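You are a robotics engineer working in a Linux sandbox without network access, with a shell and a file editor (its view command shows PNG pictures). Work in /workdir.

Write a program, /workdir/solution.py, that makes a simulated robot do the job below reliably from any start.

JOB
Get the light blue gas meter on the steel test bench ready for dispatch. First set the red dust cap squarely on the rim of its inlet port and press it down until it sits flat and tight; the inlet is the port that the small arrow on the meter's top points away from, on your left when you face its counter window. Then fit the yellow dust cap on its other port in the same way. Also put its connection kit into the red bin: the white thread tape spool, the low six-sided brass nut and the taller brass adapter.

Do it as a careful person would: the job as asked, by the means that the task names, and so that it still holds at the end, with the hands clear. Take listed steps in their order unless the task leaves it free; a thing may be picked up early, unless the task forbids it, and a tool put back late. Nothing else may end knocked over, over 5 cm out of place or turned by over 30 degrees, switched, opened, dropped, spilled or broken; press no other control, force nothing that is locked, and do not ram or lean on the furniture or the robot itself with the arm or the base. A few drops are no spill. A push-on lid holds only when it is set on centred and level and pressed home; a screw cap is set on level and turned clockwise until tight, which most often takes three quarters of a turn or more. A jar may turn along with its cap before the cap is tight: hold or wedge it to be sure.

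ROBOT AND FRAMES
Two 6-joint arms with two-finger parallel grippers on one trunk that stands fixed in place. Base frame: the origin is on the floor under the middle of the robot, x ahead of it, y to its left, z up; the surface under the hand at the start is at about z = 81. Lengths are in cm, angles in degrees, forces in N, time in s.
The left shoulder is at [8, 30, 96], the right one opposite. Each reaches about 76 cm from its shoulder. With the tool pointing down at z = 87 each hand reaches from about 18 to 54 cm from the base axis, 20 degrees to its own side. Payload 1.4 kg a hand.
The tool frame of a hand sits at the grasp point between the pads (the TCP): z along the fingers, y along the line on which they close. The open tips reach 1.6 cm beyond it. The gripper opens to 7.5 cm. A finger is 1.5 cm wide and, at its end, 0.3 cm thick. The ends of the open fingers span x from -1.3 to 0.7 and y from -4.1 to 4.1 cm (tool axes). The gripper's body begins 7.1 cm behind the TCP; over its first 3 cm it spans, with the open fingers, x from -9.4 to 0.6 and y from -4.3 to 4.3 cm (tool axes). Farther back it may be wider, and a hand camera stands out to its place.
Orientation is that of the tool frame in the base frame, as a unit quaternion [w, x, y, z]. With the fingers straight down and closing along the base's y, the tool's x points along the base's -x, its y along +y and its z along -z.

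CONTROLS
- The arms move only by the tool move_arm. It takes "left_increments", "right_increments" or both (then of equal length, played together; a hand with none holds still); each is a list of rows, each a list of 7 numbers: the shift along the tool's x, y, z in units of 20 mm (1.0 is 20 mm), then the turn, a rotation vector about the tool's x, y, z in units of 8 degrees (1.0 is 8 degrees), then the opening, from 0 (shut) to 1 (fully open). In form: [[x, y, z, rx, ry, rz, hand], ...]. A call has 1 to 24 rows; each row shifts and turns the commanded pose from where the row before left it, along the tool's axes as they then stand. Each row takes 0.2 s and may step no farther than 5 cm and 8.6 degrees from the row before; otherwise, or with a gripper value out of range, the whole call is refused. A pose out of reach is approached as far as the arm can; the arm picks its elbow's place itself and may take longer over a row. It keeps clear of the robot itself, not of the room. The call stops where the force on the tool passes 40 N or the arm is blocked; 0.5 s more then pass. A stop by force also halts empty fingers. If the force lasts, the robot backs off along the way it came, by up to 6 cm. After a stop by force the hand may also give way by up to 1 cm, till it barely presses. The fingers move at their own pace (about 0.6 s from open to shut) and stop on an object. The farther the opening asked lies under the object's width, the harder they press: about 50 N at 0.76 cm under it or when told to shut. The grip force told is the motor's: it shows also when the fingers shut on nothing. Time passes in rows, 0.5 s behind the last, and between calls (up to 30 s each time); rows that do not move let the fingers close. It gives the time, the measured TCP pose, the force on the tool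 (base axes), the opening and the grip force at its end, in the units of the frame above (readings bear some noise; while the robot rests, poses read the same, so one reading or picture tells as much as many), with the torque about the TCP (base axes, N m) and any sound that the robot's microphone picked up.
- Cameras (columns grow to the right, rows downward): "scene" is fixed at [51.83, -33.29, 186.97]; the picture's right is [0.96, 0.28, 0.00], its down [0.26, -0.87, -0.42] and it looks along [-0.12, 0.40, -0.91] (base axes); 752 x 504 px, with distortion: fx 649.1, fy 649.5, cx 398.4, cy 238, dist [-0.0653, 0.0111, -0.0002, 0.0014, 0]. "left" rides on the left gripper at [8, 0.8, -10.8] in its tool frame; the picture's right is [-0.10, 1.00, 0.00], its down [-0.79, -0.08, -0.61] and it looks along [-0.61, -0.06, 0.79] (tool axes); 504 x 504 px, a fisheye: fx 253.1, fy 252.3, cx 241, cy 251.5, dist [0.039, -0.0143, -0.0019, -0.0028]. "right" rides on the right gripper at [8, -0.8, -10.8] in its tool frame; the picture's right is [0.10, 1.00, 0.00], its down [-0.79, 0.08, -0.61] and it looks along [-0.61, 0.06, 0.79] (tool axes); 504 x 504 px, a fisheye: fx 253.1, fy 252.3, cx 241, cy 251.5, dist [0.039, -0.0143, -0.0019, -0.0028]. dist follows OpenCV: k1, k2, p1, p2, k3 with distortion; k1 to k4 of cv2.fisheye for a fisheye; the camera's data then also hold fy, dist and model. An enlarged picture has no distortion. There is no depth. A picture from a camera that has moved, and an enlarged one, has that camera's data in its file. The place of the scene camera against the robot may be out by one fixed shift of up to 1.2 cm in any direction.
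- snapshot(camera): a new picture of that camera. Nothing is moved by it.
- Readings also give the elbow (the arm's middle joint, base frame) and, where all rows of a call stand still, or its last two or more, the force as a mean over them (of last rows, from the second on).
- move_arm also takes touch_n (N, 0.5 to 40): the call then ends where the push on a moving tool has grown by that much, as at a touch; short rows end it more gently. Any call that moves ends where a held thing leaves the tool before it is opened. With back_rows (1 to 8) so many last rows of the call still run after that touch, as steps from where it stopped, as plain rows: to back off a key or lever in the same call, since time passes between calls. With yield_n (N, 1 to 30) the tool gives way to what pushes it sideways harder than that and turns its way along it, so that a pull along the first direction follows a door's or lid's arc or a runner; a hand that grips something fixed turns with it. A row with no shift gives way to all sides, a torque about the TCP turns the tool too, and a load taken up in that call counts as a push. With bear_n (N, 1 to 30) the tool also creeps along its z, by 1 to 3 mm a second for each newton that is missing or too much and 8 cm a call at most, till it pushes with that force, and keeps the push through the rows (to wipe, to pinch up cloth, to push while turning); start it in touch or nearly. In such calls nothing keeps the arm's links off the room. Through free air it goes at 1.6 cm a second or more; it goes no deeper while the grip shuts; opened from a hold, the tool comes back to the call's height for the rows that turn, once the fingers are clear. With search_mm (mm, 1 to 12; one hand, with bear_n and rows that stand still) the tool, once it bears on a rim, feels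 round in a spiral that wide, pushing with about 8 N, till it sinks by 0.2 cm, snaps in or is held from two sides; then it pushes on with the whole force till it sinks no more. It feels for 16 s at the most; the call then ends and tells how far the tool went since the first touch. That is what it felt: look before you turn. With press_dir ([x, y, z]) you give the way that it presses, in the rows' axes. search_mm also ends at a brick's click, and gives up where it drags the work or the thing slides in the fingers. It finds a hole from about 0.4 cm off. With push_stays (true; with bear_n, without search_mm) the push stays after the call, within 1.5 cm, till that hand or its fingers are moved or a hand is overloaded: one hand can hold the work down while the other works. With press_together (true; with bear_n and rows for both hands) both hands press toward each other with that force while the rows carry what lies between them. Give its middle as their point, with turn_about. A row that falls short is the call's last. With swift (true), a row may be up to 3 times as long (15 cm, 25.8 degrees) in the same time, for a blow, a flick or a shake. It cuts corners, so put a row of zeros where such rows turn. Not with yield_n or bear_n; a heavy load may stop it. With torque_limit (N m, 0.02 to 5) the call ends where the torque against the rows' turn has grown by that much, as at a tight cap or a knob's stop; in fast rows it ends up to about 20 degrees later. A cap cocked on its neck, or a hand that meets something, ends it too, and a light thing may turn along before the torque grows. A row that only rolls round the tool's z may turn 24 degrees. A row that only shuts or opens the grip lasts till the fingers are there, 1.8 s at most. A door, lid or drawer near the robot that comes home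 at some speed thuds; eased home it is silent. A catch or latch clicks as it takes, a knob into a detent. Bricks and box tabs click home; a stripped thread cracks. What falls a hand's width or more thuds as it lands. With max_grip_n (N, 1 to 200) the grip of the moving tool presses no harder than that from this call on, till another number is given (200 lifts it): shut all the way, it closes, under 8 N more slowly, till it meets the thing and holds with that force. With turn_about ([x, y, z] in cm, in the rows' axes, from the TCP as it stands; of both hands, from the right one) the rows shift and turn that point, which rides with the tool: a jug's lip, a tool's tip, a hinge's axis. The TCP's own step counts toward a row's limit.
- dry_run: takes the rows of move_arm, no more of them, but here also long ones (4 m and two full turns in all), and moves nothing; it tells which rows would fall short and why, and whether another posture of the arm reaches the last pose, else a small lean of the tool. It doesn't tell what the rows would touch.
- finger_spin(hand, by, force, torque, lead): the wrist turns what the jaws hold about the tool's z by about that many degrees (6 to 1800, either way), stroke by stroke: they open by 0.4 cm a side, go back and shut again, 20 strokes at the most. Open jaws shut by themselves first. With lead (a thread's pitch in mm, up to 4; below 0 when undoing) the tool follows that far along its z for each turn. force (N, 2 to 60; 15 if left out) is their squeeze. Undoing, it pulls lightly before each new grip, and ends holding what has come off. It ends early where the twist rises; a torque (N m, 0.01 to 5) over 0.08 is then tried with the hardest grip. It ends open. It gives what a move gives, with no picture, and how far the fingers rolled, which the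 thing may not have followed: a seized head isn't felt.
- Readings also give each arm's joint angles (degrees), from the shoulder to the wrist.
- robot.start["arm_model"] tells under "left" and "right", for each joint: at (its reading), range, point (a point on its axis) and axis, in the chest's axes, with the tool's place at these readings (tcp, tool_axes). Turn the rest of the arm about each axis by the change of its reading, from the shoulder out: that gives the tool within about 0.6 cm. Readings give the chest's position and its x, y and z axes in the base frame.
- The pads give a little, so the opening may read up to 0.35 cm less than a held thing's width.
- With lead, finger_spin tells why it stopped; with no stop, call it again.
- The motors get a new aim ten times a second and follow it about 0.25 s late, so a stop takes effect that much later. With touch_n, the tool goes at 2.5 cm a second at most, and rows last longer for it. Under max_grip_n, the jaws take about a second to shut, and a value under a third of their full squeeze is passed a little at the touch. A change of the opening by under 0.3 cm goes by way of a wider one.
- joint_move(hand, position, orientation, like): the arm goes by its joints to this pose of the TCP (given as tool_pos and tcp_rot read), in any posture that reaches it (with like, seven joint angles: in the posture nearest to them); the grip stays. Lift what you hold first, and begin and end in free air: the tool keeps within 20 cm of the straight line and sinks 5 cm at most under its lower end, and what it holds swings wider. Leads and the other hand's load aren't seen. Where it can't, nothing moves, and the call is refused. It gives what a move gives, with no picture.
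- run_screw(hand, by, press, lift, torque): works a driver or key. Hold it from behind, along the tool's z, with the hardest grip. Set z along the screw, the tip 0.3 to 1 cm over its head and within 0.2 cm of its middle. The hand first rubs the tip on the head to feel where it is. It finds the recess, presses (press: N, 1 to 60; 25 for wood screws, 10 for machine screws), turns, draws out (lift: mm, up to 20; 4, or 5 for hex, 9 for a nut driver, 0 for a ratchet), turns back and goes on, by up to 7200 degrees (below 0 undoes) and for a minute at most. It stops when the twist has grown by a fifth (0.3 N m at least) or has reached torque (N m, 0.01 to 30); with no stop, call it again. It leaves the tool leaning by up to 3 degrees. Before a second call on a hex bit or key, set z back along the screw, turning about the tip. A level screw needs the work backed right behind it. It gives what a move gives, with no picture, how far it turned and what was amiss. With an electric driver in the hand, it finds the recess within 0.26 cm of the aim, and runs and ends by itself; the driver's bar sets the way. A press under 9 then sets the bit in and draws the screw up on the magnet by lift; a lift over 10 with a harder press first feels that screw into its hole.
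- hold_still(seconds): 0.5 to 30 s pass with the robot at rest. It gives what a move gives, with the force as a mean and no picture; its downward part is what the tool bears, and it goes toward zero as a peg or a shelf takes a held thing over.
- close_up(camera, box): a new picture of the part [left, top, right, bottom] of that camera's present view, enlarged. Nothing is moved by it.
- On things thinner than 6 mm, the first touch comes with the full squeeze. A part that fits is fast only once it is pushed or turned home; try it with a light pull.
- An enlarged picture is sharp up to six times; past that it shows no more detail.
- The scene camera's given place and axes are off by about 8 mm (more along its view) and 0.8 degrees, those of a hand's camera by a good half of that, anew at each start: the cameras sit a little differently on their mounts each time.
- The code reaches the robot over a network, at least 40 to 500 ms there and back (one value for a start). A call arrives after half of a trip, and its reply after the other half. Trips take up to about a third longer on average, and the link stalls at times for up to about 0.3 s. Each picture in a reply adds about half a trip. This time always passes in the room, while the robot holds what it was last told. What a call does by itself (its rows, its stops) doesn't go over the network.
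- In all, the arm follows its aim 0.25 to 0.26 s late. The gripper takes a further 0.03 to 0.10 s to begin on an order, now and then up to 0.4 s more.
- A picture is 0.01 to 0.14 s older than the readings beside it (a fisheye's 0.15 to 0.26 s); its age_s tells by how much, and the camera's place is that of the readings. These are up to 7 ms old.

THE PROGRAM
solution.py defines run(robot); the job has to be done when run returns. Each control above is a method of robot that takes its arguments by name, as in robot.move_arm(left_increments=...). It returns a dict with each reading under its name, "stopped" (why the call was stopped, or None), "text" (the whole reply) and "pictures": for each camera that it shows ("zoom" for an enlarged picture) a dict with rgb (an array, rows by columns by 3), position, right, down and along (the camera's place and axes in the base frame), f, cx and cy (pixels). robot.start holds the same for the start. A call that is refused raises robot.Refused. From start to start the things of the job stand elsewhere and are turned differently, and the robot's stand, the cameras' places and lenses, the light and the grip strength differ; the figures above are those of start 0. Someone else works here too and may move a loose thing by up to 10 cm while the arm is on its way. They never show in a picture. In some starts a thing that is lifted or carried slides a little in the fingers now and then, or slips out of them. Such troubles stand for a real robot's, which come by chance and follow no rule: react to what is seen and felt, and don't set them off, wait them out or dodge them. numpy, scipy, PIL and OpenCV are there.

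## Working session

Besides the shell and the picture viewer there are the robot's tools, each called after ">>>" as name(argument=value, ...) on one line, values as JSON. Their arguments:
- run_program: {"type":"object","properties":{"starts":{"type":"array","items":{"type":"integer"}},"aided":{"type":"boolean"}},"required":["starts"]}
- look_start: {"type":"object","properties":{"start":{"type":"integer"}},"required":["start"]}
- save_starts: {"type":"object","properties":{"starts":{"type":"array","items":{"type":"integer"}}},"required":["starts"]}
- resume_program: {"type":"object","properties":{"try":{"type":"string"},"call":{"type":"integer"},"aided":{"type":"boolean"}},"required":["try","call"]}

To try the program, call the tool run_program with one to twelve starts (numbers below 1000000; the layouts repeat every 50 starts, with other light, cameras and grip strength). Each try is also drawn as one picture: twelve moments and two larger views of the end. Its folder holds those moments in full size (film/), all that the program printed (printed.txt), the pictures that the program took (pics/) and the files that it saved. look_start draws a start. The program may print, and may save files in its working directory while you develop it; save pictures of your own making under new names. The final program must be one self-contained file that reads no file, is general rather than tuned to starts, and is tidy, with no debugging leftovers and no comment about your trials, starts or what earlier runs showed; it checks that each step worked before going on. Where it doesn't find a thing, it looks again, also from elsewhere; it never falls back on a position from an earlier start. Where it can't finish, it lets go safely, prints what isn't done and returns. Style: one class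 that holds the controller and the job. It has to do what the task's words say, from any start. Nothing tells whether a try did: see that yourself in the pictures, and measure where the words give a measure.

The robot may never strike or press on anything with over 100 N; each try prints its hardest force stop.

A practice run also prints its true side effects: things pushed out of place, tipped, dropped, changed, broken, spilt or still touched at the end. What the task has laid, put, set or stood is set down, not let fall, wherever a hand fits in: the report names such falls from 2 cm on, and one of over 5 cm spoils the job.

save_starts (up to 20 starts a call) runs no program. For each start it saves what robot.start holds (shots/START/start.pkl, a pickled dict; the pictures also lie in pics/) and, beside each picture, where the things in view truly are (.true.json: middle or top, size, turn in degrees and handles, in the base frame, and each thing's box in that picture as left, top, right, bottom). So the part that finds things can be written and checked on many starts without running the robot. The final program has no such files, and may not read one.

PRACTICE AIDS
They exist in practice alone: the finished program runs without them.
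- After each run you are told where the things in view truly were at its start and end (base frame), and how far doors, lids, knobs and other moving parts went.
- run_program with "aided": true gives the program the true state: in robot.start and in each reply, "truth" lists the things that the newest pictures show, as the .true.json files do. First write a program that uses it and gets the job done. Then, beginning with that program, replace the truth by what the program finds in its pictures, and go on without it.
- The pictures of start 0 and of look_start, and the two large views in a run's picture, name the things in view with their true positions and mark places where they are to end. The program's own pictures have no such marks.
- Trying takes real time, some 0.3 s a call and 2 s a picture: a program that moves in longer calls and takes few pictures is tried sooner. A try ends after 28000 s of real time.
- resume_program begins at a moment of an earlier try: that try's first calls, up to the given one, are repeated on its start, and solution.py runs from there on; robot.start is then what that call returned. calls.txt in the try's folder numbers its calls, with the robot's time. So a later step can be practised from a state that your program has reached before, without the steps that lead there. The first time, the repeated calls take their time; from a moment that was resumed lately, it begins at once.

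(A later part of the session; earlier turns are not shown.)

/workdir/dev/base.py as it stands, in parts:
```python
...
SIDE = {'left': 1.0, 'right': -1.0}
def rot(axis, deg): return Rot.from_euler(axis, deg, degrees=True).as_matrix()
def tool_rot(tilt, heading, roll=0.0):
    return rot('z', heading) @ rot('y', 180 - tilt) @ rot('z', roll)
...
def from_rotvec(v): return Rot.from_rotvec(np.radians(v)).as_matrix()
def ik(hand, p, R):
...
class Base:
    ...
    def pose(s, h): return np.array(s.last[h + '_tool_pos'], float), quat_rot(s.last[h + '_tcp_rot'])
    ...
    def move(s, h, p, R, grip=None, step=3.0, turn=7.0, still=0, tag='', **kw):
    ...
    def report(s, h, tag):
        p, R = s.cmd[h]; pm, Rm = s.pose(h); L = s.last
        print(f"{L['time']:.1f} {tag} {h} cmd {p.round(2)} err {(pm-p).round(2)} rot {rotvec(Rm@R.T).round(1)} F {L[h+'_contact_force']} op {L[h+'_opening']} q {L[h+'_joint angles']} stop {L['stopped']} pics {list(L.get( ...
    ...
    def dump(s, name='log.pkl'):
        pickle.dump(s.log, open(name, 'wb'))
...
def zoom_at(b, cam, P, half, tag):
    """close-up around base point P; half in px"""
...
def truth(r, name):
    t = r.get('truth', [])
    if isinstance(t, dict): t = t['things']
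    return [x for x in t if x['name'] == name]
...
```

>>> run_program(starts=[0], aided=true)

```text
start 0: the program ran to its end; ended at 70 s after 67 calls; force stops 0; side effects: meter cap in is still touched; picture: runs/003_start0/film.png
truly, at the start (base frame, cm): gas meter middle [52.0, -7.0, 95.0], turned 16.0 degrees; thread tape middle [45.1, 13.1, 81.7], turned 47.0 degrees; flat-cell bin middle [59.0, 16.0, 85.0], turned 0.0 degrees; union nut middle [42.2, 30.9, 81.9], turned -73.0 degrees; brass adapter middle [52.3, 34.0, 83.0], turned -51.0 degrees; dust cap middle [46.0, -32.0, 81.8], turned -90.0 degrees; dust cap middle [48.0, -26.0, 81.8], turned -90.0 degrees; clamp button middle [39.6, 42.5, 76.7], slid to -0.0 (shut 0.0, open 0.4); jack knob middle [69.5, -23.0, 85.2], turned to 1079.3 degrees (shut 0.0, open 1080.0); flow nozzle middle [69.5, 27.0, 83.1], turned -90.0 degrees; left flap latch middle [41.4, 36.8, 58.4], slid to 0.0 (shut 0.0, open 2.0); flow nozzle middle [69.0, 20.0, 83.1], turned -70.0 degrees; worn gasket middle [68.5, 10.0, 81.1], turned -90.0 degrees; gasket middle [70.0, -10.0, 81.1], turned -90.0 degrees; jack plate middle [82.0, -23.0, 89.7], slid to 2.4 (shut 0.0, open 2.4); clamp ram middle [79.0, 46.5, 94.5], slid to 0.0 (shut -0.1, open 3.4)
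truly, at the end (base frame, cm): gas meter middle [52.0, -7.0, 95.0], turned 16.0 degrees; thread tape middle [45.1, 13.1, 81.7], turned 47.0 degrees; flat-cell bin middle [59.0, 16.0, 85.0], turned 0.0 degrees; union nut middle [42.2, 30.9, 81.9], turned -73.0 degrees; brass adapter middle [52.3, 34.0, 83.0], turned -51.0 degrees; dust cap middle [45.4, -7.1, 109.8], turned -71.0 degrees; clamp button middle [39.6, 42.5, 76.7], slid to -0.0 (shut 0.0, open 0.4); flow nozzle middle [69.5, 27.0, 83.1], turned -90.0 degrees; left flap latch middle [41.4, 36.8, 58.4], slid to 0.0 (shut 0.0, open 2.0); flow nozzle middle [69.0, 20.0, 83.1], turned -70.0 degrees; pipe sealing head middle [75.5, -23.0, 119.6], slid to 0.33 (shut 0.0, open 0.9); worn gasket middle [68.5, 10.0, 81.1], turned -90.0 degrees; dust cap middle [46.0, -32.0, 81.8], turned -90.0 degrees; gasket middle [70.0, -10.0, 81.1], turned -90.0 degrees; jack knob middle [69.5, -23.0, 85.2], turned to 1079.3 degrees (shut 0.0, open 1080.0); gas meter middle [82.0, -24.5, 104.0], turned 0.0 degrees
truly, parts that move: clamp button slides from 0 (shut) to 4 (open) mm: -0 at the start, -0 to -0 on the way, -0 at the end; jack knob turns from 0 (shut) to 1080 (open) degrees: 1079.3 at the start, 1079.3 to 1079.3 on the way, 1079.3 at the end; left flap latch slides from 0 (shut) to 20 (open) mm: 0 at the start, 0 to 0 on the way, 0 at the end; jack plate slides from 0 (shut) to 24 (open) mm: 24 at the start, 24 to 24 on the way, 24 at the end; clamp ram slides from -1 (shut) to 34 (open) mm: 0 at the start, 0 to 0 on the way, 0 at the end; pipe sealing head slides from 0 (shut) to 9 (open) mm: 3.3 at the start, 3.3 to 3.3 on the way, 3.3 at the end; pick-up head turns from 0 (shut) to 50 (open) degrees: 0 at the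 start, 0 to 0 on the way, 0 at the end; jack link turns from -10 (shut) to 1 (open) degrees: -0 at the start, -0 to -0 on the way, -0 at the end
4.1 q [31.7, 11.2, 0.0, 74.0, 45.7, 95.1, 4.4] stop None pics []
[4.93, 3.29, 4.1] []
{'name': 'dust cap', 'centre': [45.3, -7.2, 109.8], 'size': [4.3, 4.3, 1.6], 'yaw': -71.0, 'tilt': 4, 'foot_top_z': [108.8, 110.8]}
60.6 press right cmd [ 45.95  -6.79 110.87] err [ 0.09  0.16 -0.03] rot [-0.1  0.3 -0.1] F [3.9, 2.4, 4.1] op 4.1 q [31.7, 10.8, 0.0, 74.9, 44.7, 95.1, 4.4] stop None pics []
[4.33, 3.22, 4.27] []
{'name': 'dust cap', 'centre': [45.3, -7.2, 109.7], 'size': [4.3, 4.3, 1.6], 'yaw': -71.0, 'tilt': 3, 'foot_top_z': [108.8, 110.7]}
62.2 press right cmd [ 45.95  -6.79 110.47] err [0.15 0.22 0.34] rot [ 0.5 -0.5 -0.1] F [3.1, 1.8, 4.3] op 4.1 q [31.7, 10.2, 0.0, 76.3, 43.2, 95.1, 4.4] stop None pics []
[4.41, 3.41, 5.28] []
{'name': 'dust cap', 'centre': [45.4, -7.1, 109.7], 'size': [4.3, 4.3, 1.6], 'yaw': -71.0, 'tilt': 2, 'foot_top_z': [108.8, 110.7]}
63.7 press right cmd [ 45.95  -6.79 110.07] err [0.13 0.23 0.74] rot [ 0.7 -1.  -0.1] F [2.6, 2.7, 5.6] op 4.1 q [31.7, 9.6, 0.0, 77.4, 42.0, 95.1, 4.4] stop None pics []
[3.73, 2.31, 5.95] []
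{'name': 'dust cap', 'centre': [45.4, -7.1, 109.7], 'size': [4.3, 4.3, 1.6], 'yaw': -71.0, 'tilt': 2, 'foot_top_z': [108.8, 110.6]}
65.2 press right cmd [ 45.95  -6.79 109.67] err [0.13 0.23 1.13] rot [ 1.  -1.3  0.1] F [1.7, 1.0, 6.8] op 4.1 q [31.7, 9.1, 0.0, 78.2, 41.2, 95.1, 4.5] stop None pics []
[2.55, 1.07, 5.9] []
{'name': 'dust cap', 'centre': [45.4, -7.1, 109.7], 'size': [4.3, 4.3, 1.6], 'yaw': -71.0, 'tilt': 2, 'foot_top_z': [108.9, 110.6]}
66.7 press right cmd [ 45.95  -6.79 109.27] err [0.15 0.21 1.53] rot [ 1.2 -1.8  0. ] F [0.6, 0.7, 6.0] op 4.1 q [31.7, 8.7, 0.0, 79.1, 40.3, 95.1, 4.4] stop None pics []
[1.92, 1.55, 8.06] []
{'name': 'dust cap', 'centre': [45.4, -7.1, 109.7], 'size': [4.3, 4.3, 1.6], 'yaw': -71.0, 'tilt': 2, 'foot_top_z': [108.9, 110.6]}
68.2 press right cmd [ 45.95  -6.79 108.87] err [0.12 0.22 1.94] rot [ 1.6 -2.3 -0. ] F [1.5, 1.5, 7.5] op 4.1 q [31.7, 8.0, 0.0, 80.4, 39.0, 95.1, 4.5] stop None pics []
[1.22, 1.42, 7.83] []
{'name': 'dust cap', 'centre': [45.4, -7.1, 109.8], 'size': [4.3, 4.3, 1.6], 'yaw': -71.0, 'tilt': 2, 'foot_top_z': [108.9, 110.6]}
69.8 press right cmd [ 45.95  -6.79 108.47] err [0.1  0.24 2.34] rot [ 1.9 -2.9 -0.1] F [-0.7, -0.3, 6.9] op 4.1 q [31.8, 7.4, 0.0, 81.4, 37.9, 95.1, 4.5] stop None pics []
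[-0.02, 0.44, 7.31] []
{'name': 'dust cap', 'centre': [45.4, -7.1, 109.8], 'size': [4.3, 4.3, 1.6], 'yaw': -71.0, 'tilt': 2, 'foot_top_z': [108.9, 110.7]}
```

```bash
cd /workdir/runs/003_start0; sed -n '2,200p' printed.txt | cut -c1-200 | sed 's/stop None pics \[\]//; s/q \[.*\]//' | head -62; cat > /workdir/dev/sheet.py <<'EOF'
import sys,pickle
from PIL import Image, ImageDraw
def sheet(path,tags,out='/tmp/a.png',cols=3,size=500):
    L=dict(pickle.load(open(path,'rb')))
    im=Image.new('RGB',(cols*size,((len(tags)-1)//cols+1)*size))
    for j,t in enumerate(tags):
        p=list(L[t]['pictures'].values())[0]; g=Image.fromarray(p['rgb'])
        if p['position'][2]<150: g=g.rotate(180)
        elif g.size[0]>g.size[1]+50 and 'model' not in p: w=(g.size[0]-g.size[1])//2; g=g.crop((w,0,w+g.size[1],g.size[1]))
        g.thumbnail((size,size)); ImageDraw.Draw(g).text((3,3),t,fill=(255,0,255))
        im.paste(g,((j%cols)*size,(j//cols)*size))
    im.save(out)
if __name__=='__main__': sheet(sys.argv[1],sys.argv[2:])
EOF
python3 /workdir/dev/sheet.py log.pkl top side side2 side3 low held; cp /tmp/a.png /tmp/b.png; python3 /workdir/dev/sheet.py log.pkl lifted p1 p5 s5 q2 q8
```

```text
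1.4 up right cmd [ 40. -36.  98.] err [-0.11  0.1  -0.84] rot [-0.1  0.9  0.2] F [3.3, 0.0, -1.2] op 7.5  
3.9 up right cmd [ 44. -30. 118.] err [-0.08  0.08 -0.05] rot [0.  0.4 0.2] F [-0.2, -1.1, 0.1] op 7.5  
5.8 flat right cmd [ 54. -18. 122.] err [-0.33 -0.2  -0.27] rot [0.1 0.6 0.2] F [-6.2, -3.0, -4.6] op 7.5  
9.4 flat right cmd [ 54. -18. 122.] err [ 0.3   0.22 -0.14] rot [-0.4  0.4  0.1] F [3.8, 1.4, 4.0] op 7.5  
16.4 flat right cmd [ 54. -18. 122.] err [-0.18 -0.11  0.69] rot [ 0.7 -0.5 -0. ] F [-0.2, -1.0, 0.0] op 7.5  
20.3 up right cmd [ 44. -30. 118.] err [ 0.39  0.08 -0.16] rot [-0.5 -0.  -0.1] F [2.1, 1.6, 0.6] op 7.5  
22.1 down right cmd [ 44. -30. 100.] err [0.07 0.13 0.2 ] rot [-0.1 -0.6  0.3] F [0.3, 0.8, 2.6] op 7.5  
23.8 over right cmd [ 47.5 -26.   87. ] err [-0.15  0.    0.44] rot [ 0.2 -0.6  0.4] F [-3.9, -2.2, 2.2] op 6.0  
24.7 settle right cmd [ 47.65 -26.    86.56] err [-0.24  0.02  0.15] rot [ 0.1 -0.1  0.3] F [-4.2, -1.5, 2.0] op 6.0  
25.6 settle right cmd [ 47.74 -26.02  86.85] err [-0.35 -0.03 -0.21] rot [0.1 0.2 0.3] F [-1.6, -1.3, -1.2] op 6.0  
26.7 down right cmd [ 47.74 -26.02  83.85] err [0.22 0.08 0.63] rot [ 0.2 -0.6  0.4] F [-0.3, -0.2, 3.0] op 6.0  
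28.0 down right cmd [ 47.74 -26.02  83.45] err [0.1  0.07 0.58] rot [ 0.1 -0.4  0.3] F [-0.2, 0.0, 1.7] op 6.0  
29.3 down right cmd [ 47.74 -26.02  83.05] err [0.21 0.06 0.5 ] rot [ 0.1 -0.4  0.3] F [0.5, 1.0, 1.4] op 6.0  
30.6 down right cmd [ 47.74 -26.02  82.65] err [0.25 0.04 0.47] rot [ 0.2 -0.4  0.2] F [-0.3, -0.3, 1.6] op 6.0  
31.9 down right cmd [ 47.74 -26.02  82.25] err [0.36 0.09 0.67] rot [ 0.2 -0.8  0.2] F [-0.7, 0.0, 3.9] op 6.0  
33.1 down right cmd [ 47.74 -26.02  81.85] err [0.39 0.1  1.02] rot [ 0.4 -1.2  0.3] F [-4.0, -0.8, 7.9] op 5.97  
34.4 down right cmd [ 47.74 -26.02  81.45] err [0.54 0.18 1.41] rot [ 0.4 -1.6  0.5] F [-7.4, -1.3, 9.4] op 5.97  
35.7 down right cmd [ 47.74 -26.02  81.05] err [0.61 0.22 1.75] rot [ 0.5 -2.2  0.5] F [-8.4, -1.4, 13.1] op 5.99  
36.8 up right cmd [ 47.74 -26.02  81.85] err [0.62 0.21 1.  ] rot [ 0.5 -2.1  0.3] F [-5.9, -1.5, 5.2] op 6.01  
38.7 grip right cmd [ 47.74 -26.02  81.85] err [0.71 0.41 1.02] rot [ 0.8 -2.   0.5] F [-2.9, -0.3, 5.6] op 4.15  
[{'name': 'dust cap', 'centre': [48.0, -25.8, 81.8], 'size': [4.3, 4.3, 1.6], 'yaw': -92.0, 'tilt': 1, 'foot_top_z': [81.0, 82.7]}, {'name': 'dust cap', 'centre': [46.0, -32.0, 81.8], 'size': [4.3, 4.
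40.4 lift right cmd [ 45. -29.  92.] err [-0.09  0.32 -0.64] rot [-0.2  0.7 -0.1] F [2.0, 1.1, -3.4] op 4.15  
[{'name': 'dust cap', 'centre': [44.3, -28.7, 90.3], 'size': [4.3, 4.3, 1.6], 'yaw': -93.0, 'tilt': 3, 'foot_top_z': [89.4, 91.2]}, {'name': 'dust cap', 'centre': [46.0, -32.0, 81.8], 'size': [4.3, 4.
43.0 lift right cmd [ 40. -30. 113.] err [-0.16  0.09 -0.16] rot [-0.2 -0.2 -0.1] F [-3.2, 0.1, -3.5] op 4.15  
45.2 port right cmd [ 45.31  -7.25 113.  ] err [-0.19 -0.33  0.09] rot [ 0.3 -0.3 -0.4] F [-2.6, -3.4, -5.5] op 4.15  
[{'name': 'dust cap', 'centre': [44.6, -8.2, 112.0], 'size': [4.3, 4.3, 1.6], 'yaw': -68.0, 'tilt': 2, 'foot_top_z': [111.1, 112.9]}, {'name': 'dust cap', 'centre': [46.0, -32.0, 81.8], 'size': [4.3, 
46.3 settle right cmd [ 46.02  -6.31 113.  ] err [-0.07 -0.22  0.07] rot [ 0.4 -0.4  0. ] F [-2.6, -3.3, -4.2] op 4.15  
47.2 settle right cmd [ 45.9   -6.41 113.02] err [ 0.05 -0.12  0.06] rot [ 0.4 -0.4  0. ] F [-0.6, -1.9, 0.3] op 4.15  
48.1 settle right cmd [ 45.78  -6.51 113.03] err [ 0.15 -0.03  0.04] rot [ 0.4 -0.4  0. ] F [-0.9, -1.4, -0.4] op 4.15  
[{'name': 'dust cap', 'centre': [45.4, -7.1, 111.9], 'size': [4.3, 4.3, 1.6], 'yaw': -68.0, 'tilt': 2, 'foot_top_z': [111.0, 112.8]}, {'name': 'dust cap', 'centre': [46.0, -32.0, 81.8], 'size': [4.3, 
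49.2 settle right cmd [ 45.69  -6.67 112.13] err [ 0.14  0.06 -0.7 ] rot [-0.3  0.9  0.1] F [5.8, 3.8, 5.3] op 4.15  
50.1 settle right cmd [ 45.7   -6.75 112.87] err [ 0.09  0.02 -0.66] rot [-0.2  0.6 -0. ] F [-0.6, 0.3, -3.0] op 4.08  
51.0 settle right cmd [ 45.76  -6.72 112.83] err [ 0.01  0.02 -0.62] rot [-0.2  0.5  0.1] F [0.3, 0.2, -2.1] op 4.1  
[{'name': 'dust cap', 'centre': [45.1, -7.3, 111.1], 'size': [4.3, 4.3, 1.6], 'yaw': -71.0, 'tilt': 3, 'foot_top_z': [110.2, 112.1]}, {'name': 'dust cap', 'centre': [46.0, -32.0, 81.8], 'size': [4.3, 
52.1 settle right cmd [ 45.97  -6.67 112.13] err [-0.01  0.07 -0.22] rot [-0.1  0.3 -0. ] F [1.7, 1.6, 1.7] op 4.1  
52.9 settle right cmd [ 45.99  -6.72 111.73] err [ 0.02  0.08 -0.16] rot [-0.1  0.5 -0. ] F [4.2, 1.5, 3.0] op 4.1  
53.8 settle right cmd [ 45.96  -6.74 111.67] err [ 0.    0.14 -0.36] rot [-0.2  0.7 -0. ] F [3.5, 2.5, 2.8] op 4.1  
[{'name': 'dust cap', 'centre': [45.3, -7.2, 110.2], 'size': [4.3, 4.3, 1.6], 'yaw': -71.0, 'tilt': 4, 'foot_top_z': [109.2, 111.2]}, {'name': 'dust cap', 'centre': [46.0, -32.0, 81.8], 'size': [4.3, 
54.9 settle right cmd [ 45.97  -6.79 111.87] err [ 0.02  0.14 -0.56] rot [-0.2  0.7 -0. ] F [0.9, 0.8, -1.0] op 4.1  
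55.8 settle right cmd [ 45.95  -6.79 112.07] err [ 0.04  0.12 -0.56] rot [-0.2  0.6 -0. ] F [-2.4, -0.7, -4.3] op 4.1  
[{'name': 'dust cap', 'centre': [45.3, -7.2, 110.4], 'size': [4.3, 4.3, 1.6], 'yaw': -71.0, 'tilt': 3, 'foot_top_z': [109.4, 111.4]}, {'name': 'dust cap', 'centre': [46.0, -32.0, 81.8], 'size': [4.3, 
57.6 press right cmd [ 45.95  -6.79 111.67] err [ 0.07  0.19 -0.16] rot [-0.1  0.3 -0. ] F [3.1, 2.3, 2.5] op 4.1  
[4.47, 2.57, 3.69] []
{'name': 'dust cap', 'centre': [45.3, -7.2, 110.4], 'size': [4.3, 4.3, 1.6], 'yaw': -71.0, 'tilt': 3, 'foot_top_z': [109.4, 111.4]}
59.1 press right cmd [ 45.95  -6.79 111.27] err [ 0.04  0.18 -0.4 ] rot [-0.3  0.8 -0.1] F [3.1, 3.0, 4.0] op 4.1  
[4.93, 3.29, 4.1] []
{'name': 'dust cap', 'centre': [45.3, -7.2, 109.8], 'size': [4.3, 4.3, 1.6], 'yaw': -71.0, 'tilt': 4, 'foot_top_z': [108.8, 110.8]}
60.6 press right cmd [ 45.95  -6.79 110.87] err [ 0.09  0.16 -0.03] rot [-0.1  0.3 -0.1] F [3.9, 2.4, 4.1] op 4.1  
[4.33, 3.22, 4.27] []
{'name': 'dust cap', 'centre': [45.3, -7.2, 109.7], 'size': [4.3, 4.3, 1.6], 'yaw': -71.0, 'tilt': 3, 'foot_top_z': [108.8, 110.7]}
62.2 press right cmd [ 45.95  -6.79 110.47] err [0.15 0.22 0.34] rot [ 0.5 -0.5 -0.1] F [3.1, 1.8, 4.3] op 4.1  
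[4.41, 3.41, 5.28] []
{'name': 'dust cap', 'centre': [45.4, -7.1, 109.7], 'size': [4.3, 4.3, 1.6], 'yaw': -71.0, 'tilt': 2, 'foot_top_z': [108.8, 110.7]}
63.7 press right cmd [ 45.95  -6.79 110.07] err [0.13 0.23 0.74] rot [ 0.7 -1.  -0.1] F [2.6, 2.7, 5.6] op 4.1  
[3.73, 2.31, 5.95] []
{'name': 'dust cap', 'centre': [45.4, -7.1, 109.7], 'size': [4.3, 4.3, 1.6], 'yaw': -71.0, 'tilt': 2, 'foot_top_z': [108.8, 110.6]}
65.2 press right cmd [ 45.95  -6.79 109.67] err [0.13 0.23 1.13] rot [ 1.  -1.3  0.1] F [1.7, 1.0, 6.8] op 4.1  
[2.55, 1.07, 5.9] []
{'name': 'dust cap', 'centre': [45.4, -7.1, 109.7], 'size': [4.3, 4.3, 1.6], 'yaw': -71.0, 'tilt': 2, 'foot_top_z': [108.9, 110.6]}
66.7 press right cmd [ 45.95  -6.79 109.27] err [0.15 0.21 1.53] rot [ 1.2 -1.8  0. ] F [0.6, 0.7, 6.0] op 4.1  
[1.92, 1.55, 8.06] []
{'name': 'dust cap', 'centre': [45.4, -7.1, 109.7], 'size': [4.3, 4.3, 1.6], 'yaw': -71.0, 'tilt': 2, 'foot_top_z': [108.9, 110.6]}
```

View /tmp/b.png

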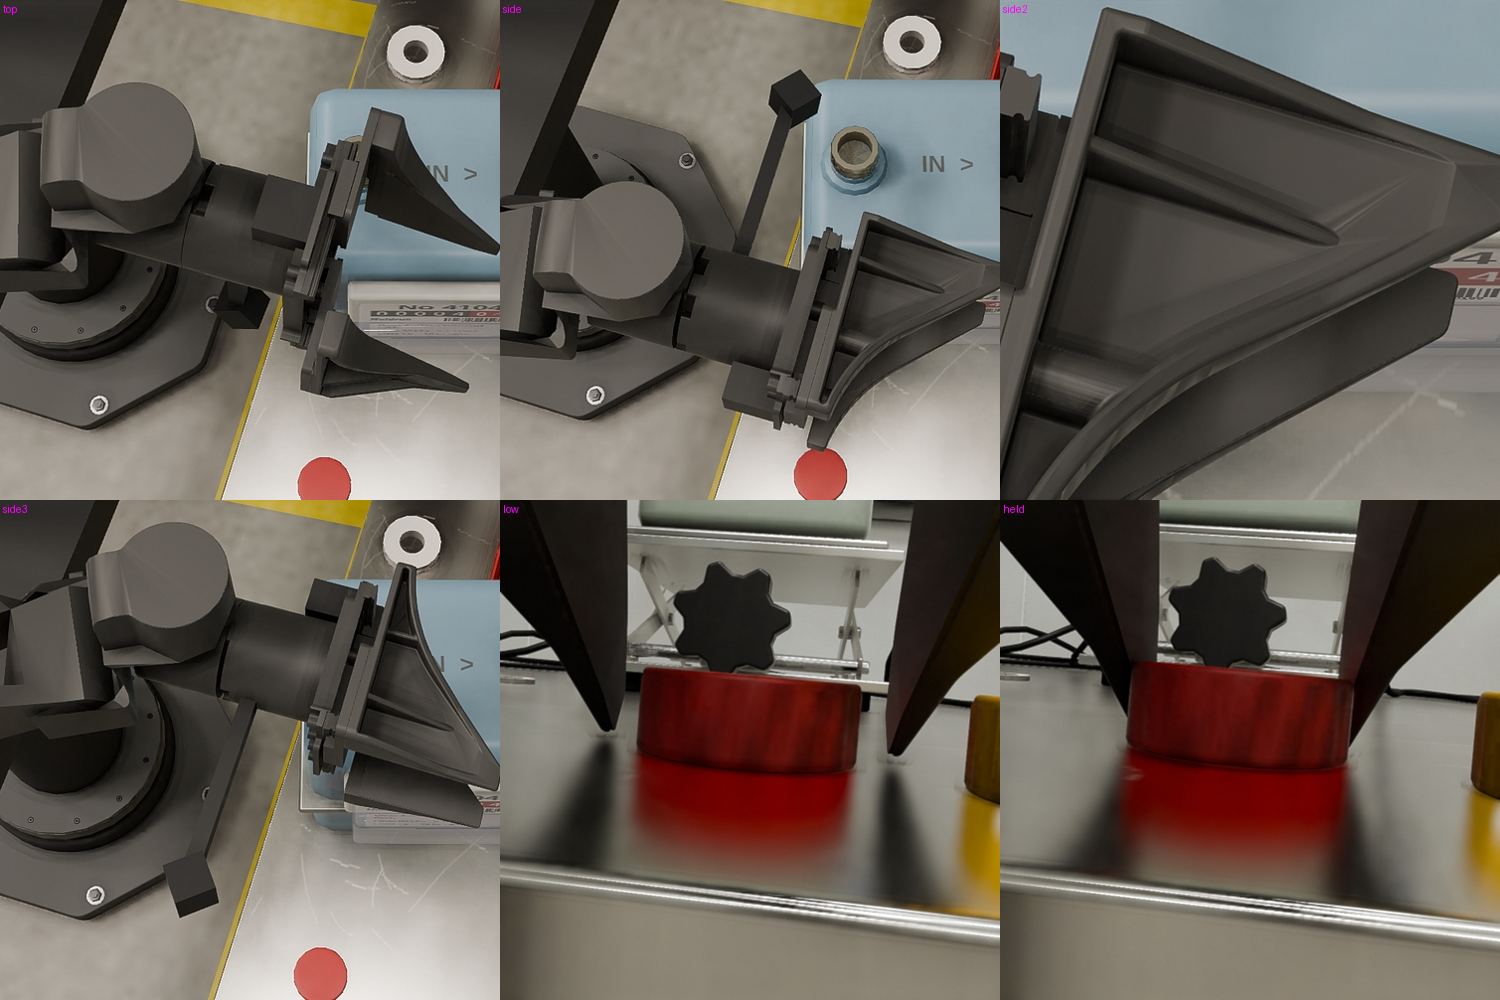

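View /tmp/a.png

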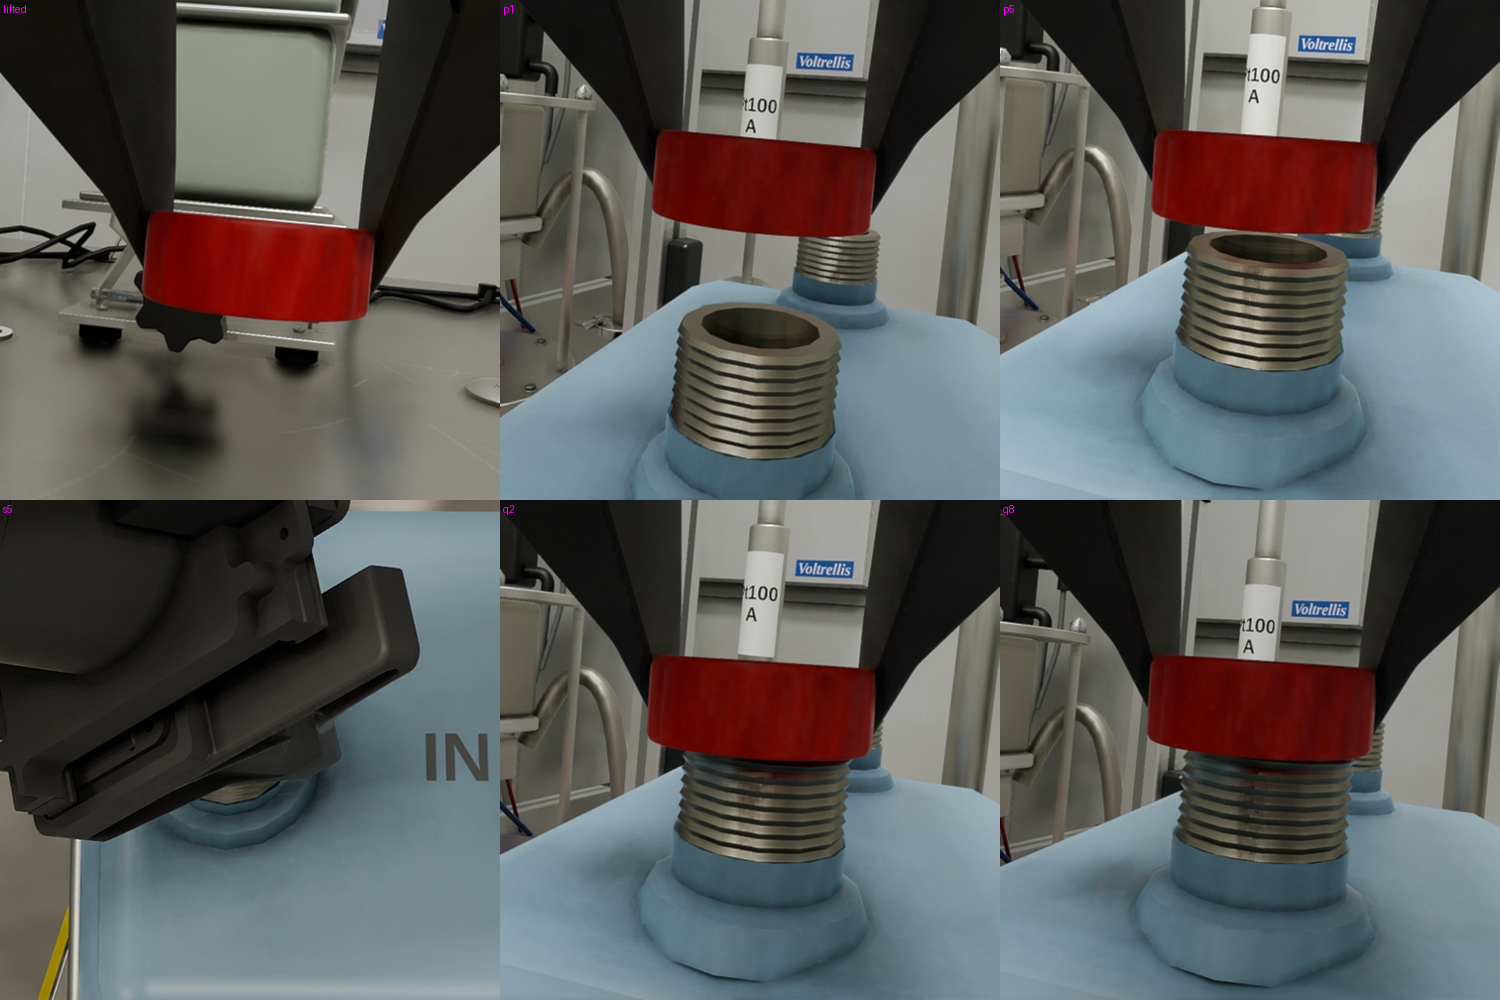

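```bash
cd /workdir/dev; sed -n '46,56p' ../runs/003_start0/calls.txt; cat > e3.py <<'EOF'
def extra(r): return [l for l in r['text'].split('\n') if not l.startswith(('left','right','chest','time'))]
def run(robot):
    b = Base.__new__(Base); b.robot=robot; b.log=[]; h='right'; b.grip={'left':1.0,'right':0.0}
    b.last=robot.hold_still(seconds=0.5); b.cmd={k:b.pose(k) for k in SIDE}
    def look(tag):
        r=zoom_at(b,h,b.pose(h)[0]-[0,0,1.5],90,tag); print('   ',max(truth(r,'dust cap'),key=lambda t:t['centre'][2]), [t['centre'] for t in truth(r,'gas meter')])
    try:
        look('a')
        for n in (8,14,20,28):
            d=b.pose(h)[1].T@[0,0,-1.]
            b.last=robot.move_arm(right_increments=[[0,0,0,0,0,0,0]]*15, bear_n=n, press_dir=[float(x) for x in d]); b.report(h,f'bear{n}'); print(b.last['right_mean force'],extra(b.last))
            look(f'b{n}')
        d=b.pose(h)[1].T@[0,0,-1.]
        b.last=robot.move_arm(right_increments=[[0,0,0,0,0,0,0]]*3, bear_n=25, search_mm=5, press_dir=[float(x) for x in d]); b.report(h,f'search'); print(b.last['right_mean force'],extra(b.last))
        look('s')
    finally:
        b.dump()
EOF
cat base.py e3.py > ../solution.py
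```

```text
46 54.9 s move_arm
47 55.8 s move_arm
48 56.0 s close_up
49 56.2 s close_up
50 57.6 s move_arm
51 57.8 s close_up
52 59.1 s move_arm
53 59.3 s close_up
54 60.6 s move_arm
55 60.8 s close_up
56 62.2 s move_arm
```

>>> resume_program(try="003_start0", call=54, aided=true)

```text
start 0: the program ran to its end; ended at 98 s after 12 calls; force stops 0; side effects: meter is still touched; meter cap in is still touched; picture: runs/004_start0/film.png
truly, at the start (base frame, cm): gas meter middle [52.0, -7.0, 95.0], turned 16.0 degrees; thread tape middle [45.1, 13.1, 81.7], turned 47.0 degrees; flat-cell bin middle [59.0, 16.0, 85.0], turned 0.0 degrees; union nut middle [42.2, 30.9, 81.9], turned -73.0 degrees; brass adapter middle [52.3, 34.0, 83.0], turned -51.0 degrees; dust cap middle [46.0, -32.0, 81.8], turned -90.0 degrees; dust cap middle [48.0, -26.0, 81.8], turned -90.0 degrees; clamp button middle [39.6, 42.5, 76.7], slid to -0.0 (shut 0.0, open 0.4); jack knob middle [69.5, -23.0, 85.2], turned to 1079.3 degrees (shut 0.0, open 1080.0); flow nozzle middle [69.5, 27.0, 83.1], turned -90.0 degrees; left flap latch middle [41.4, 36.8, 58.4], slid to 0.0 (shut 0.0, open 2.0); flow nozzle middle [69.0, 20.0, 83.1], turned -70.0 degrees; worn gasket middle [68.5, 10.0, 81.1], turned -90.0 degrees; gasket middle [70.0, -10.0, 81.1], turned -90.0 degrees; jack plate middle [82.0, -23.0, 89.7], slid to 2.4 (shut 0.0, open 2.4); clamp ram middle [79.0, 46.5, 94.5], slid to 0.0 (shut -0.1, open 3.4)
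truly, at the end (base frame, cm): gas meter middle [52.1, -6.6, 95.0], turned 15.0 degrees; thread tape middle [45.1, 13.1, 81.7], turned 47.0 degrees; flat-cell bin middle [59.0, 16.0, 85.0], turned 0.0 degrees; union nut middle [42.2, 30.9, 81.9], turned -73.0 degrees; brass adapter middle [52.3, 34.0, 83.0], turned -51.0 degrees; dust cap middle [48.8, -5.2, 107.7], turned -66.0 degrees; clamp button middle [39.6, 42.5, 76.7], slid to -0.0 (shut 0.0, open 0.4); flow nozzle middle [69.5, 27.0, 83.1], turned -90.0 degrees; left flap latch middle [41.4, 36.8, 58.4], slid to 0.0 (shut 0.0, open 2.0); flow nozzle middle [69.0, 20.0, 83.1], turned -70.0 degrees; pipe sealing head middle [75.5, -23.0, 119.6], slid to 0.33 (shut 0.0, open 0.9); gasket middle [70.0, -10.0, 81.1], turned -90.0 degrees; jack knob middle [69.5, -23.0, 85.2], turned to 1079.3 degrees (shut 0.0, open 1080.0); worn gasket middle [68.5, 10.0, 81.1], turned -90.0 degrees; gas meter middle [82.0, -24.5, 104.0], turned 0.0 degrees; dust cap middle [46.0, -32.0, 81.8], turned -90.0 degrees
truly, parts that move: clamp button slides from 0 (shut) to 4 (open) mm: -0 at the start, -0 to -0 on the way, -0 at the end; jack knob turns from 0 (shut) to 1080 (open) degrees: 1079.3 at the start, 1079.3 to 1079.3 on the way, 1079.3 at the end; left flap latch slides from 0 (shut) to 20 (open) mm: 0 at the start, 0 to 0 on the way, 0 at the end; jack plate slides from 0 (shut) to 24 (open) mm: 24 at the start, 24 to 24 on the way, 24 at the end; clamp ram slides from -1 (shut) to 34 (open) mm: 0 at the start, 0 to 0 on the way, 0 at the end; pipe sealing head slides from 0 (shut) to 9 (open) mm: 3.3 at the start, 3.3 to 3.3 on the way, 3.3 at the end; pick-up head turns from 0 (shut) to 50 (open) degrees: 0 at the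 start, 0 to 0 on the way, 0 at the end; jack link turns from -10 (shut) to 1 (open) degrees: -0 at the start, -0 to -0 on the way, -0 at the end
    {'name': 'dust cap', 'centre': [45.3, -7.2, 109.7], 'size': [4.3, 4.3, 1.6], 'yaw': -71.0, 'tilt': 3, 'foot_top_z': [108.8, 110.7]} [[52.0, -7.0, 95.0], [82.0, -24.5, 104.0]]
65.8 bear8 right cmd [ 46.05  -6.64 110.83] err [ 0.06 -0.01  0.  ] rot [ 2.5 -4.  -0. ] F [0.1, 1.4, 10.6] op 4.09 q [31.6, 6.7, 0.0, 82.9, 36.3, 95.1, 4.4] stop None pics []
[2.69, 2.22, 8.72] []
    {'name': 'dust cap', 'centre': [45.4, -7.1, 109.8], 'size': [4.3, 4.3, 1.6], 'yaw': -71.0, 'tilt': 2, 'foot_top_z': [108.9, 110.7]} [[52.0, -7.0, 95.0], [82.0, -24.5, 104.0]]
69.7 bear14 right cmd [ 46.05  -6.64 110.83] err [ 0.84  0.5  -0.39] rot [ 5.6 -9.6  0.1] F [-2.7, -0.6, 10.3] op 4.09 q [31.7, 3.4, 0.0, 92.0, 23.8, 95.2, 4.2] stop None pics []
[-1.42, -0.41, 12.01] []
    {'name': 'dust cap', 'centre': [46.2, -6.6, 109.6], 'size': [4.3, 4.3, 1.6], 'yaw': -72.0, 'tilt': 9, 'foot_top_z': [108.4, 110.8]} [[52.0, -7.0, 95.0], [82.0, -24.5, 104.0]]
73.6 bear20 right cmd [ 46.05  -6.64 110.83] err [ 2.09  0.96 -2.15] rot [  9.6 -17.4  -0.3] F [-4.2, -1.2, 12.9] op 4.09 q [31.7, 1.2, 0.0, 105.2, 4.3, 95.9, 3.8] stop None pics []
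[-1.4, -0.46, 13.73] []
    {'name': 'dust cap', 'centre': [47.5, -6.2, 108.4], 'size': [4.3, 4.3, 1.6], 'yaw': -69.0, 'tilt': 53, 'foot_top_z': [105.9, 110.9]} [[52.0, -7.0, 95.0], [82.0, -24.5, 104.0]]
78.1 bear28 right cmd [ 46.05  -6.64 110.83] err [ 2.9   1.43 -2.18] rot [ 18.4 -31.5  -0.7] F [-3.5, -0.7, -0.2] op 4.09 q [31.8, -0.1, 0.0, 121.6, -27.4, 96.3, 3.9] stop stopped in row 15 (right hand): the arm was blocked; the commanded pose is now the measured one pics []
[0.1, -0.05, 16.05] ['stops so far: 1', 'stopped in row 15 (right hand): the arm was blocked; the commanded pose is now the measured one']
    {'name': 'dust cap', 'centre': [48.3, -5.8, 107.9], 'size': [4.3, 4.3, 1.6], 'yaw': -69.0, 'tilt': 58, 'foot_top_z': [105.4, 110.5]} [[52.0, -7.0, 95.0], [82.0, -24.5, 104.0]]
97.8 search right cmd [ 46.05  -6.64 110.83] err [ 3.29  1.74 -2.47] rot [ 26.1 -41.9   3.2] F [0.9, 5.9, 8.8] op 4.09 q [29.8, 4.9, 0.0, 130.8, -54.5, 90.3, 4.0] stop None pics []
[-0.51, 0.81, 7.97] ['the right tool went since the first touch: [0.29, 0.62, 0.01]', 'stops so far: 1']
    {'name': 'dust cap', 'centre': [48.8, -5.2, 107.7], 'size': [4.3, 4.3, 1.6], 'yaw': -66.0, 'tilt': 44, 'foot_top_z': [105.4, 110.0]} [[52.1, -6.6, 95.0], [82.0, -24.5, 104.0]]
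```

```bash
cd /workdir/dev; cat >> base.py <<'EOF'

def fk(hand, q):
    """pose of the TCP and the joint axes/points for six joint angles"""
    s = SIDE[hand]
    R = rot('z', -s * q[0]); o = np.array([6, 30 * s, 96.0])
    axes, pts = [np.array([0, 0, -s])], [o]
    o = o + R @ [2, 0, 0]; axes.append(R[:, 1]); pts.append(o)
    R = R @ rot('y', q[1]); o = o + R @ [0, 0, 26.4]; axes.append(R[:, 1]); pts.append(o)
    R = R @ rot('y', q[2]); o = o + R @ [-6.0, 0, 24.5]; axes.append(R[:, 1]); pts.append(o)
    R = R @ rot('y', q[3]); o = o + R @ [0, 0, 7.4]; axes.append(-s * R[:, 0]); pts.append(o)
    R = R @ rot('x', -s * (q[4] - 90)); axes.append(-s * R[:, 2]); pts.append(o)
    R = R @ rot('z', -s * q[5])
    return o + R @ [4.4, 0, 16.63], R, np.array(axes), np.array(pts)
def joints(r, h): return np.delete(np.array(r[h + '_joint angles'], float), 2)
EOF
python3 - <<'EOF'
import sys; sys.path.insert(0,'/workdir/dev')
from base import *
import re
X=[];Y=[]
for run in ('002_start0','003_start0'):
  for l in open(f'/workdir/runs/{run}/printed.txt'):
    m=re.match(r'[\d.]+ (\w+) (\w+) cmd \[(.*?)\] err \[(.*?)\] rot \[(.*?)\] F \[(.*?)\] op \S+ q \[(.*?)\]',l)
    if not m: continue
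    h=m[2]; c,e,rv=[np.array(m[k].split(),float) for k in (3,4,5)]; F,q=[np.array(m[k].split(','),float) for k in (6,7)]; q=np.delete(q,2)
    p,R,ax,pt=fk(h,q)
    qc=ik(h,c,from_rotvec(-rv)@R); qm=ik(h,c+e,R)
    if m[1] in('press','down') : print(m[1],(p-c-e).round(2),'dq',(qc-qm).round(1),'tauF',np.array([a@np.cross((p-o)/100,-F) for a,o in zip(ax,pt)]).round(2))
L=pickle.load(open('/workdir/runs/004_start0/log.pkl','rb'))
print(L[1][1].keys())
EOF
python3 sheet.py ../runs/004_start0/log.pkl a b8 b14 b20 b28 s
```

```text
down [0.03 0.   0.01] dq [-0.2  0.3 -0.2  0.5  0.   0.1] tauF [-0.3   0.93  1.13  0.47  0.13 -0.03]
down [ 0.02 -0.    0.04] dq [ 0.1  0.8  0.4 -0.5  0.5  0.2] tauF [ 0.07  1.17  0.87  0.41 -0.05  0.01]
down [ 0.   -0.01 -0.02] dq [ 0.   0.9  0.2 -0.7  0.3  0.2] tauF [-0.01  0.66  0.48  0.23 -0.01 -0.  ]
down [-0.01 -0.03 -0.03] dq [ 0.1  0.6  0.4 -0.6  0.3  0.2] tauF [-0.4   0.64  0.68  0.33  0.15 -0.04]
down [ 0.01 -0.01 -0.02] dq [ 0.1  0.5  0.5 -0.6  0.3  0.1] tauF [ 0.11  0.6   0.38  0.19 -0.06  0.01]
down [0.   0.03 0.02] dq [ 0.   0.7  0.5 -0.4  0.2  0.1] tauF [-0.03  1.48  0.98  0.49 -0.02 -0.  ]
down [0.02 0.03 0.01] dq [ 0.1  1.4  0.3 -0.5  0.5  0.1] tauF [ 0.17  2.65  0.96  0.5  -0.14  0.03]
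down [-0.01 -0.01 -0.02] dq [ 0.   1.9  0.5 -0.8  0.5  0.2] tauF [ 0.24  2.82  0.13  0.12 -0.19  0.05]
down [-0.01 -0.01  0.01] dq [-0.   2.5  0.3 -0.5  0.5  0.1] tauF [ 0.24  4.19  0.92  0.57 -0.22  0.05]
press [ 0.02 -0.02 -0.02] dq [-0.2 -0.6  0.5 -0.3 -0.1 -0.2] tauF [-0.2   0.51  1.38  1.11  0.07 -0.03]
press [ 0.01 -0.03  0.03] dq [-0.2 -0.8  0.6 -0.6 -0.1 -0.3] tauF [-0.48  1.14  2.03  1.41  0.16 -0.06]
press [0.   0.02 0.02] dq [-0.1 -0.7  0.9 -0.6 -0.1 -0.2] tauF [-0.05  1.14  2.12  1.5   0.01 -0.02]
press [-0.   -0.01 -0.04] dq [-0.1 -0.2  0.6  0.3 -0.1 -0.3] tauF [ 0.    1.38  2.11  1.34 -0.02 -0.01]
press [ 0.03 -0.01 -0.02] dq [-0.2  0.1  0.9  0.2 -0.2 -0.2] tauF [-0.47  1.95  2.65  1.56  0.15 -0.06]
press [ 0.01 -0.02  0.05] dq [-0.1  0.2  1.3  0.   0.1 -0.1] tauF [-0.    2.73  2.96  1.45 -0.04 -0.01]
press [-0.01  0.   -0.03] dq [-0.1  0.5  1.6  0.  -0.1 -0.1] tauF [-0.14  2.54  2.53  1.13  0.01 -0.02]
press [-0.   -0.02 -0.04] dq [-0.1  0.9  1.7  0.2 -0.  -0.2] tauF [-0.25  3.02  3.29  1.6   0.05 -0.03]
press [-0.03  0.03  0.03] dq [-0.2  1.3  1.7  0.4 -0.2 -0.3] tauF [-0.04  3.17  2.74  1.01 -0.03 -0.  ]
dict_keys(['stopped', 'text', '2.49 times; it has an f, cx and cy of its own', 'truth', 'pictures'])
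```

View /tmp/a.png

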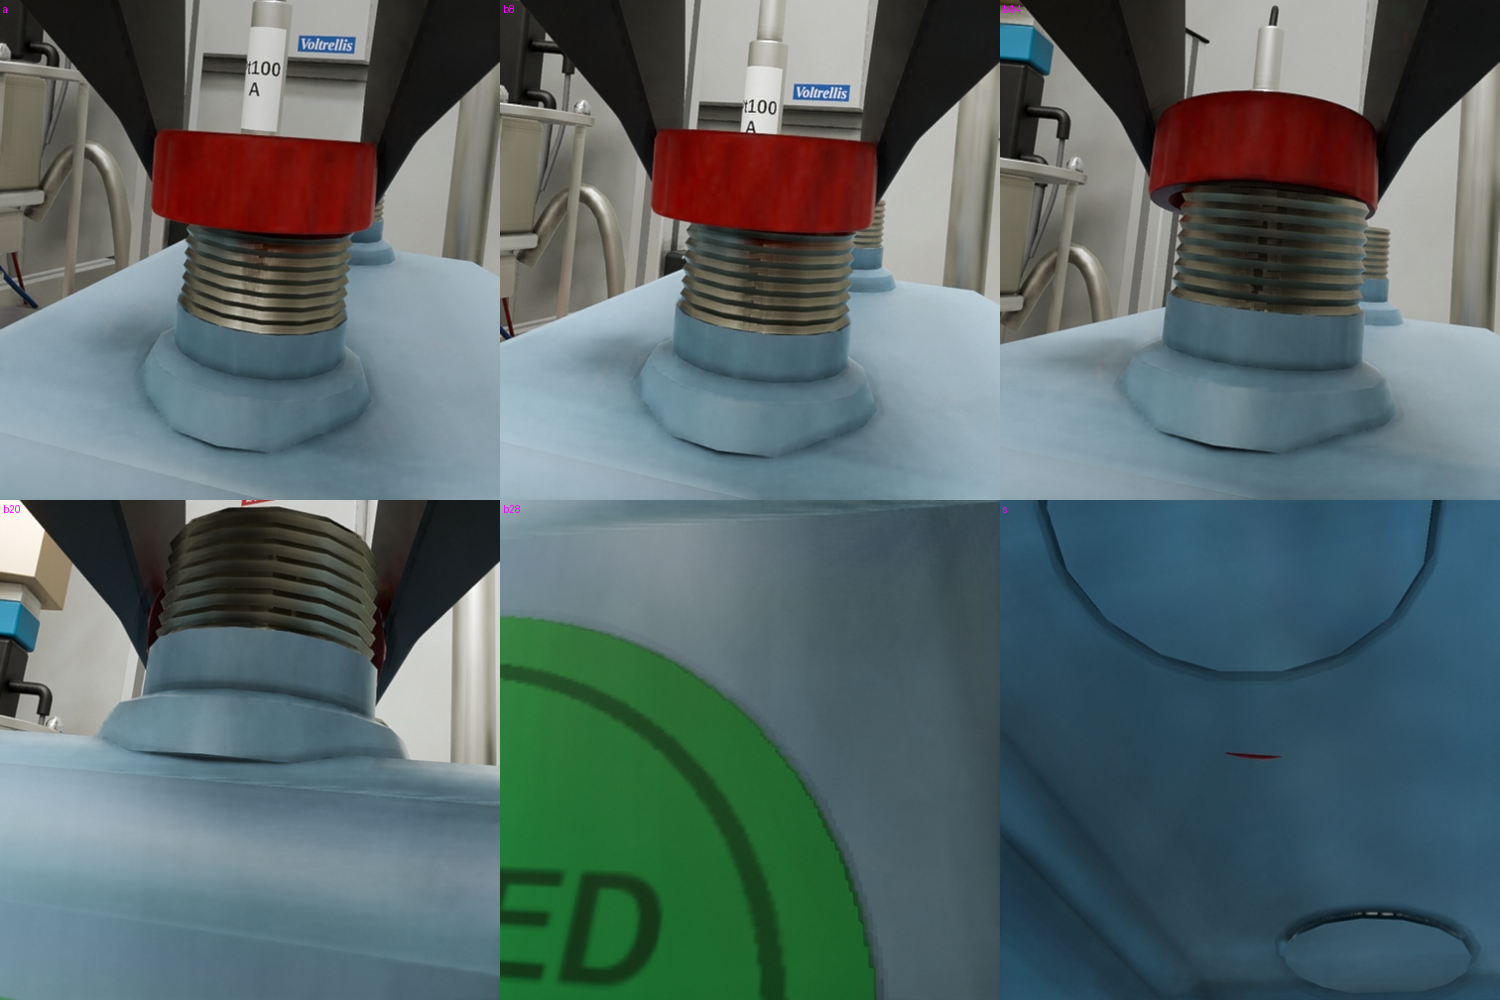

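```bash
cd /workdir/dev; cat > e4.py <<'EOF'
def run(robot):
    b = Base(robot); h='right'
    np.set_printoptions(suppress=True, linewidth=200)
    def show(tag,qc):
        r=b.last; q=joints(r,h); p,R,ax,pt=fk(h,q); F=np.array(r.get('right_mean force',r['right_contact_force'])); M=np.array(r['right_moment'])
        tau=-np.array([a@(np.cross((p-o)/100,F)+M) for a,o in zip(ax,pt)])
        print('  ',tag,'dq',(qc-q).round(1),'tau',tau.round(2),'F',F,'M',M,'p',p.round(2),'tilt',np.degrees(np.arccos(-R[2,2])).round(1),r['stopped'])
    b.report=lambda *a: None
    for P,tilt in (([52,-42,82.7],50),([66,-42,82.2],70)):
        R=tool_rot(tilt,-12)
        b.move(h,[P[0]-6,-42,92],R,grip=0.0)
        b.move(h,np.array(P)+[0,0,3],R)
        b.move(h,np.array(P)+[0,0,-1.0],R,step=0.7,still=3)
        q0=joints(b.last,h); p,R0,ax,pt=fk(h,q0)
        K=np.array([80,80,80,10,10,10.])
        J=np.array([a@np.cross((p-o)/100,[0,0,-1.]) for a,o in zip(ax,pt)])
        print('lever',J.round(3),'p',p)
        for F in (2,4,6,8,10,13,16,20,24,28,20,10,4,0):
            qc=q0+np.degrees(J*F/K); pc,Rc,_,_=fk(h,qc)
            b.move(h,pc,Rc,step=1.0,turn=3,still=3); show(F,qc)
            if b.last['stopped']:
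                b.cmd[h]=b.pose(h); break
        b.move(h,np.array(P)+[-4,0,9],R)
EOF
cat base.py e4.py > ../solution.py
```

```text
(no output)
```

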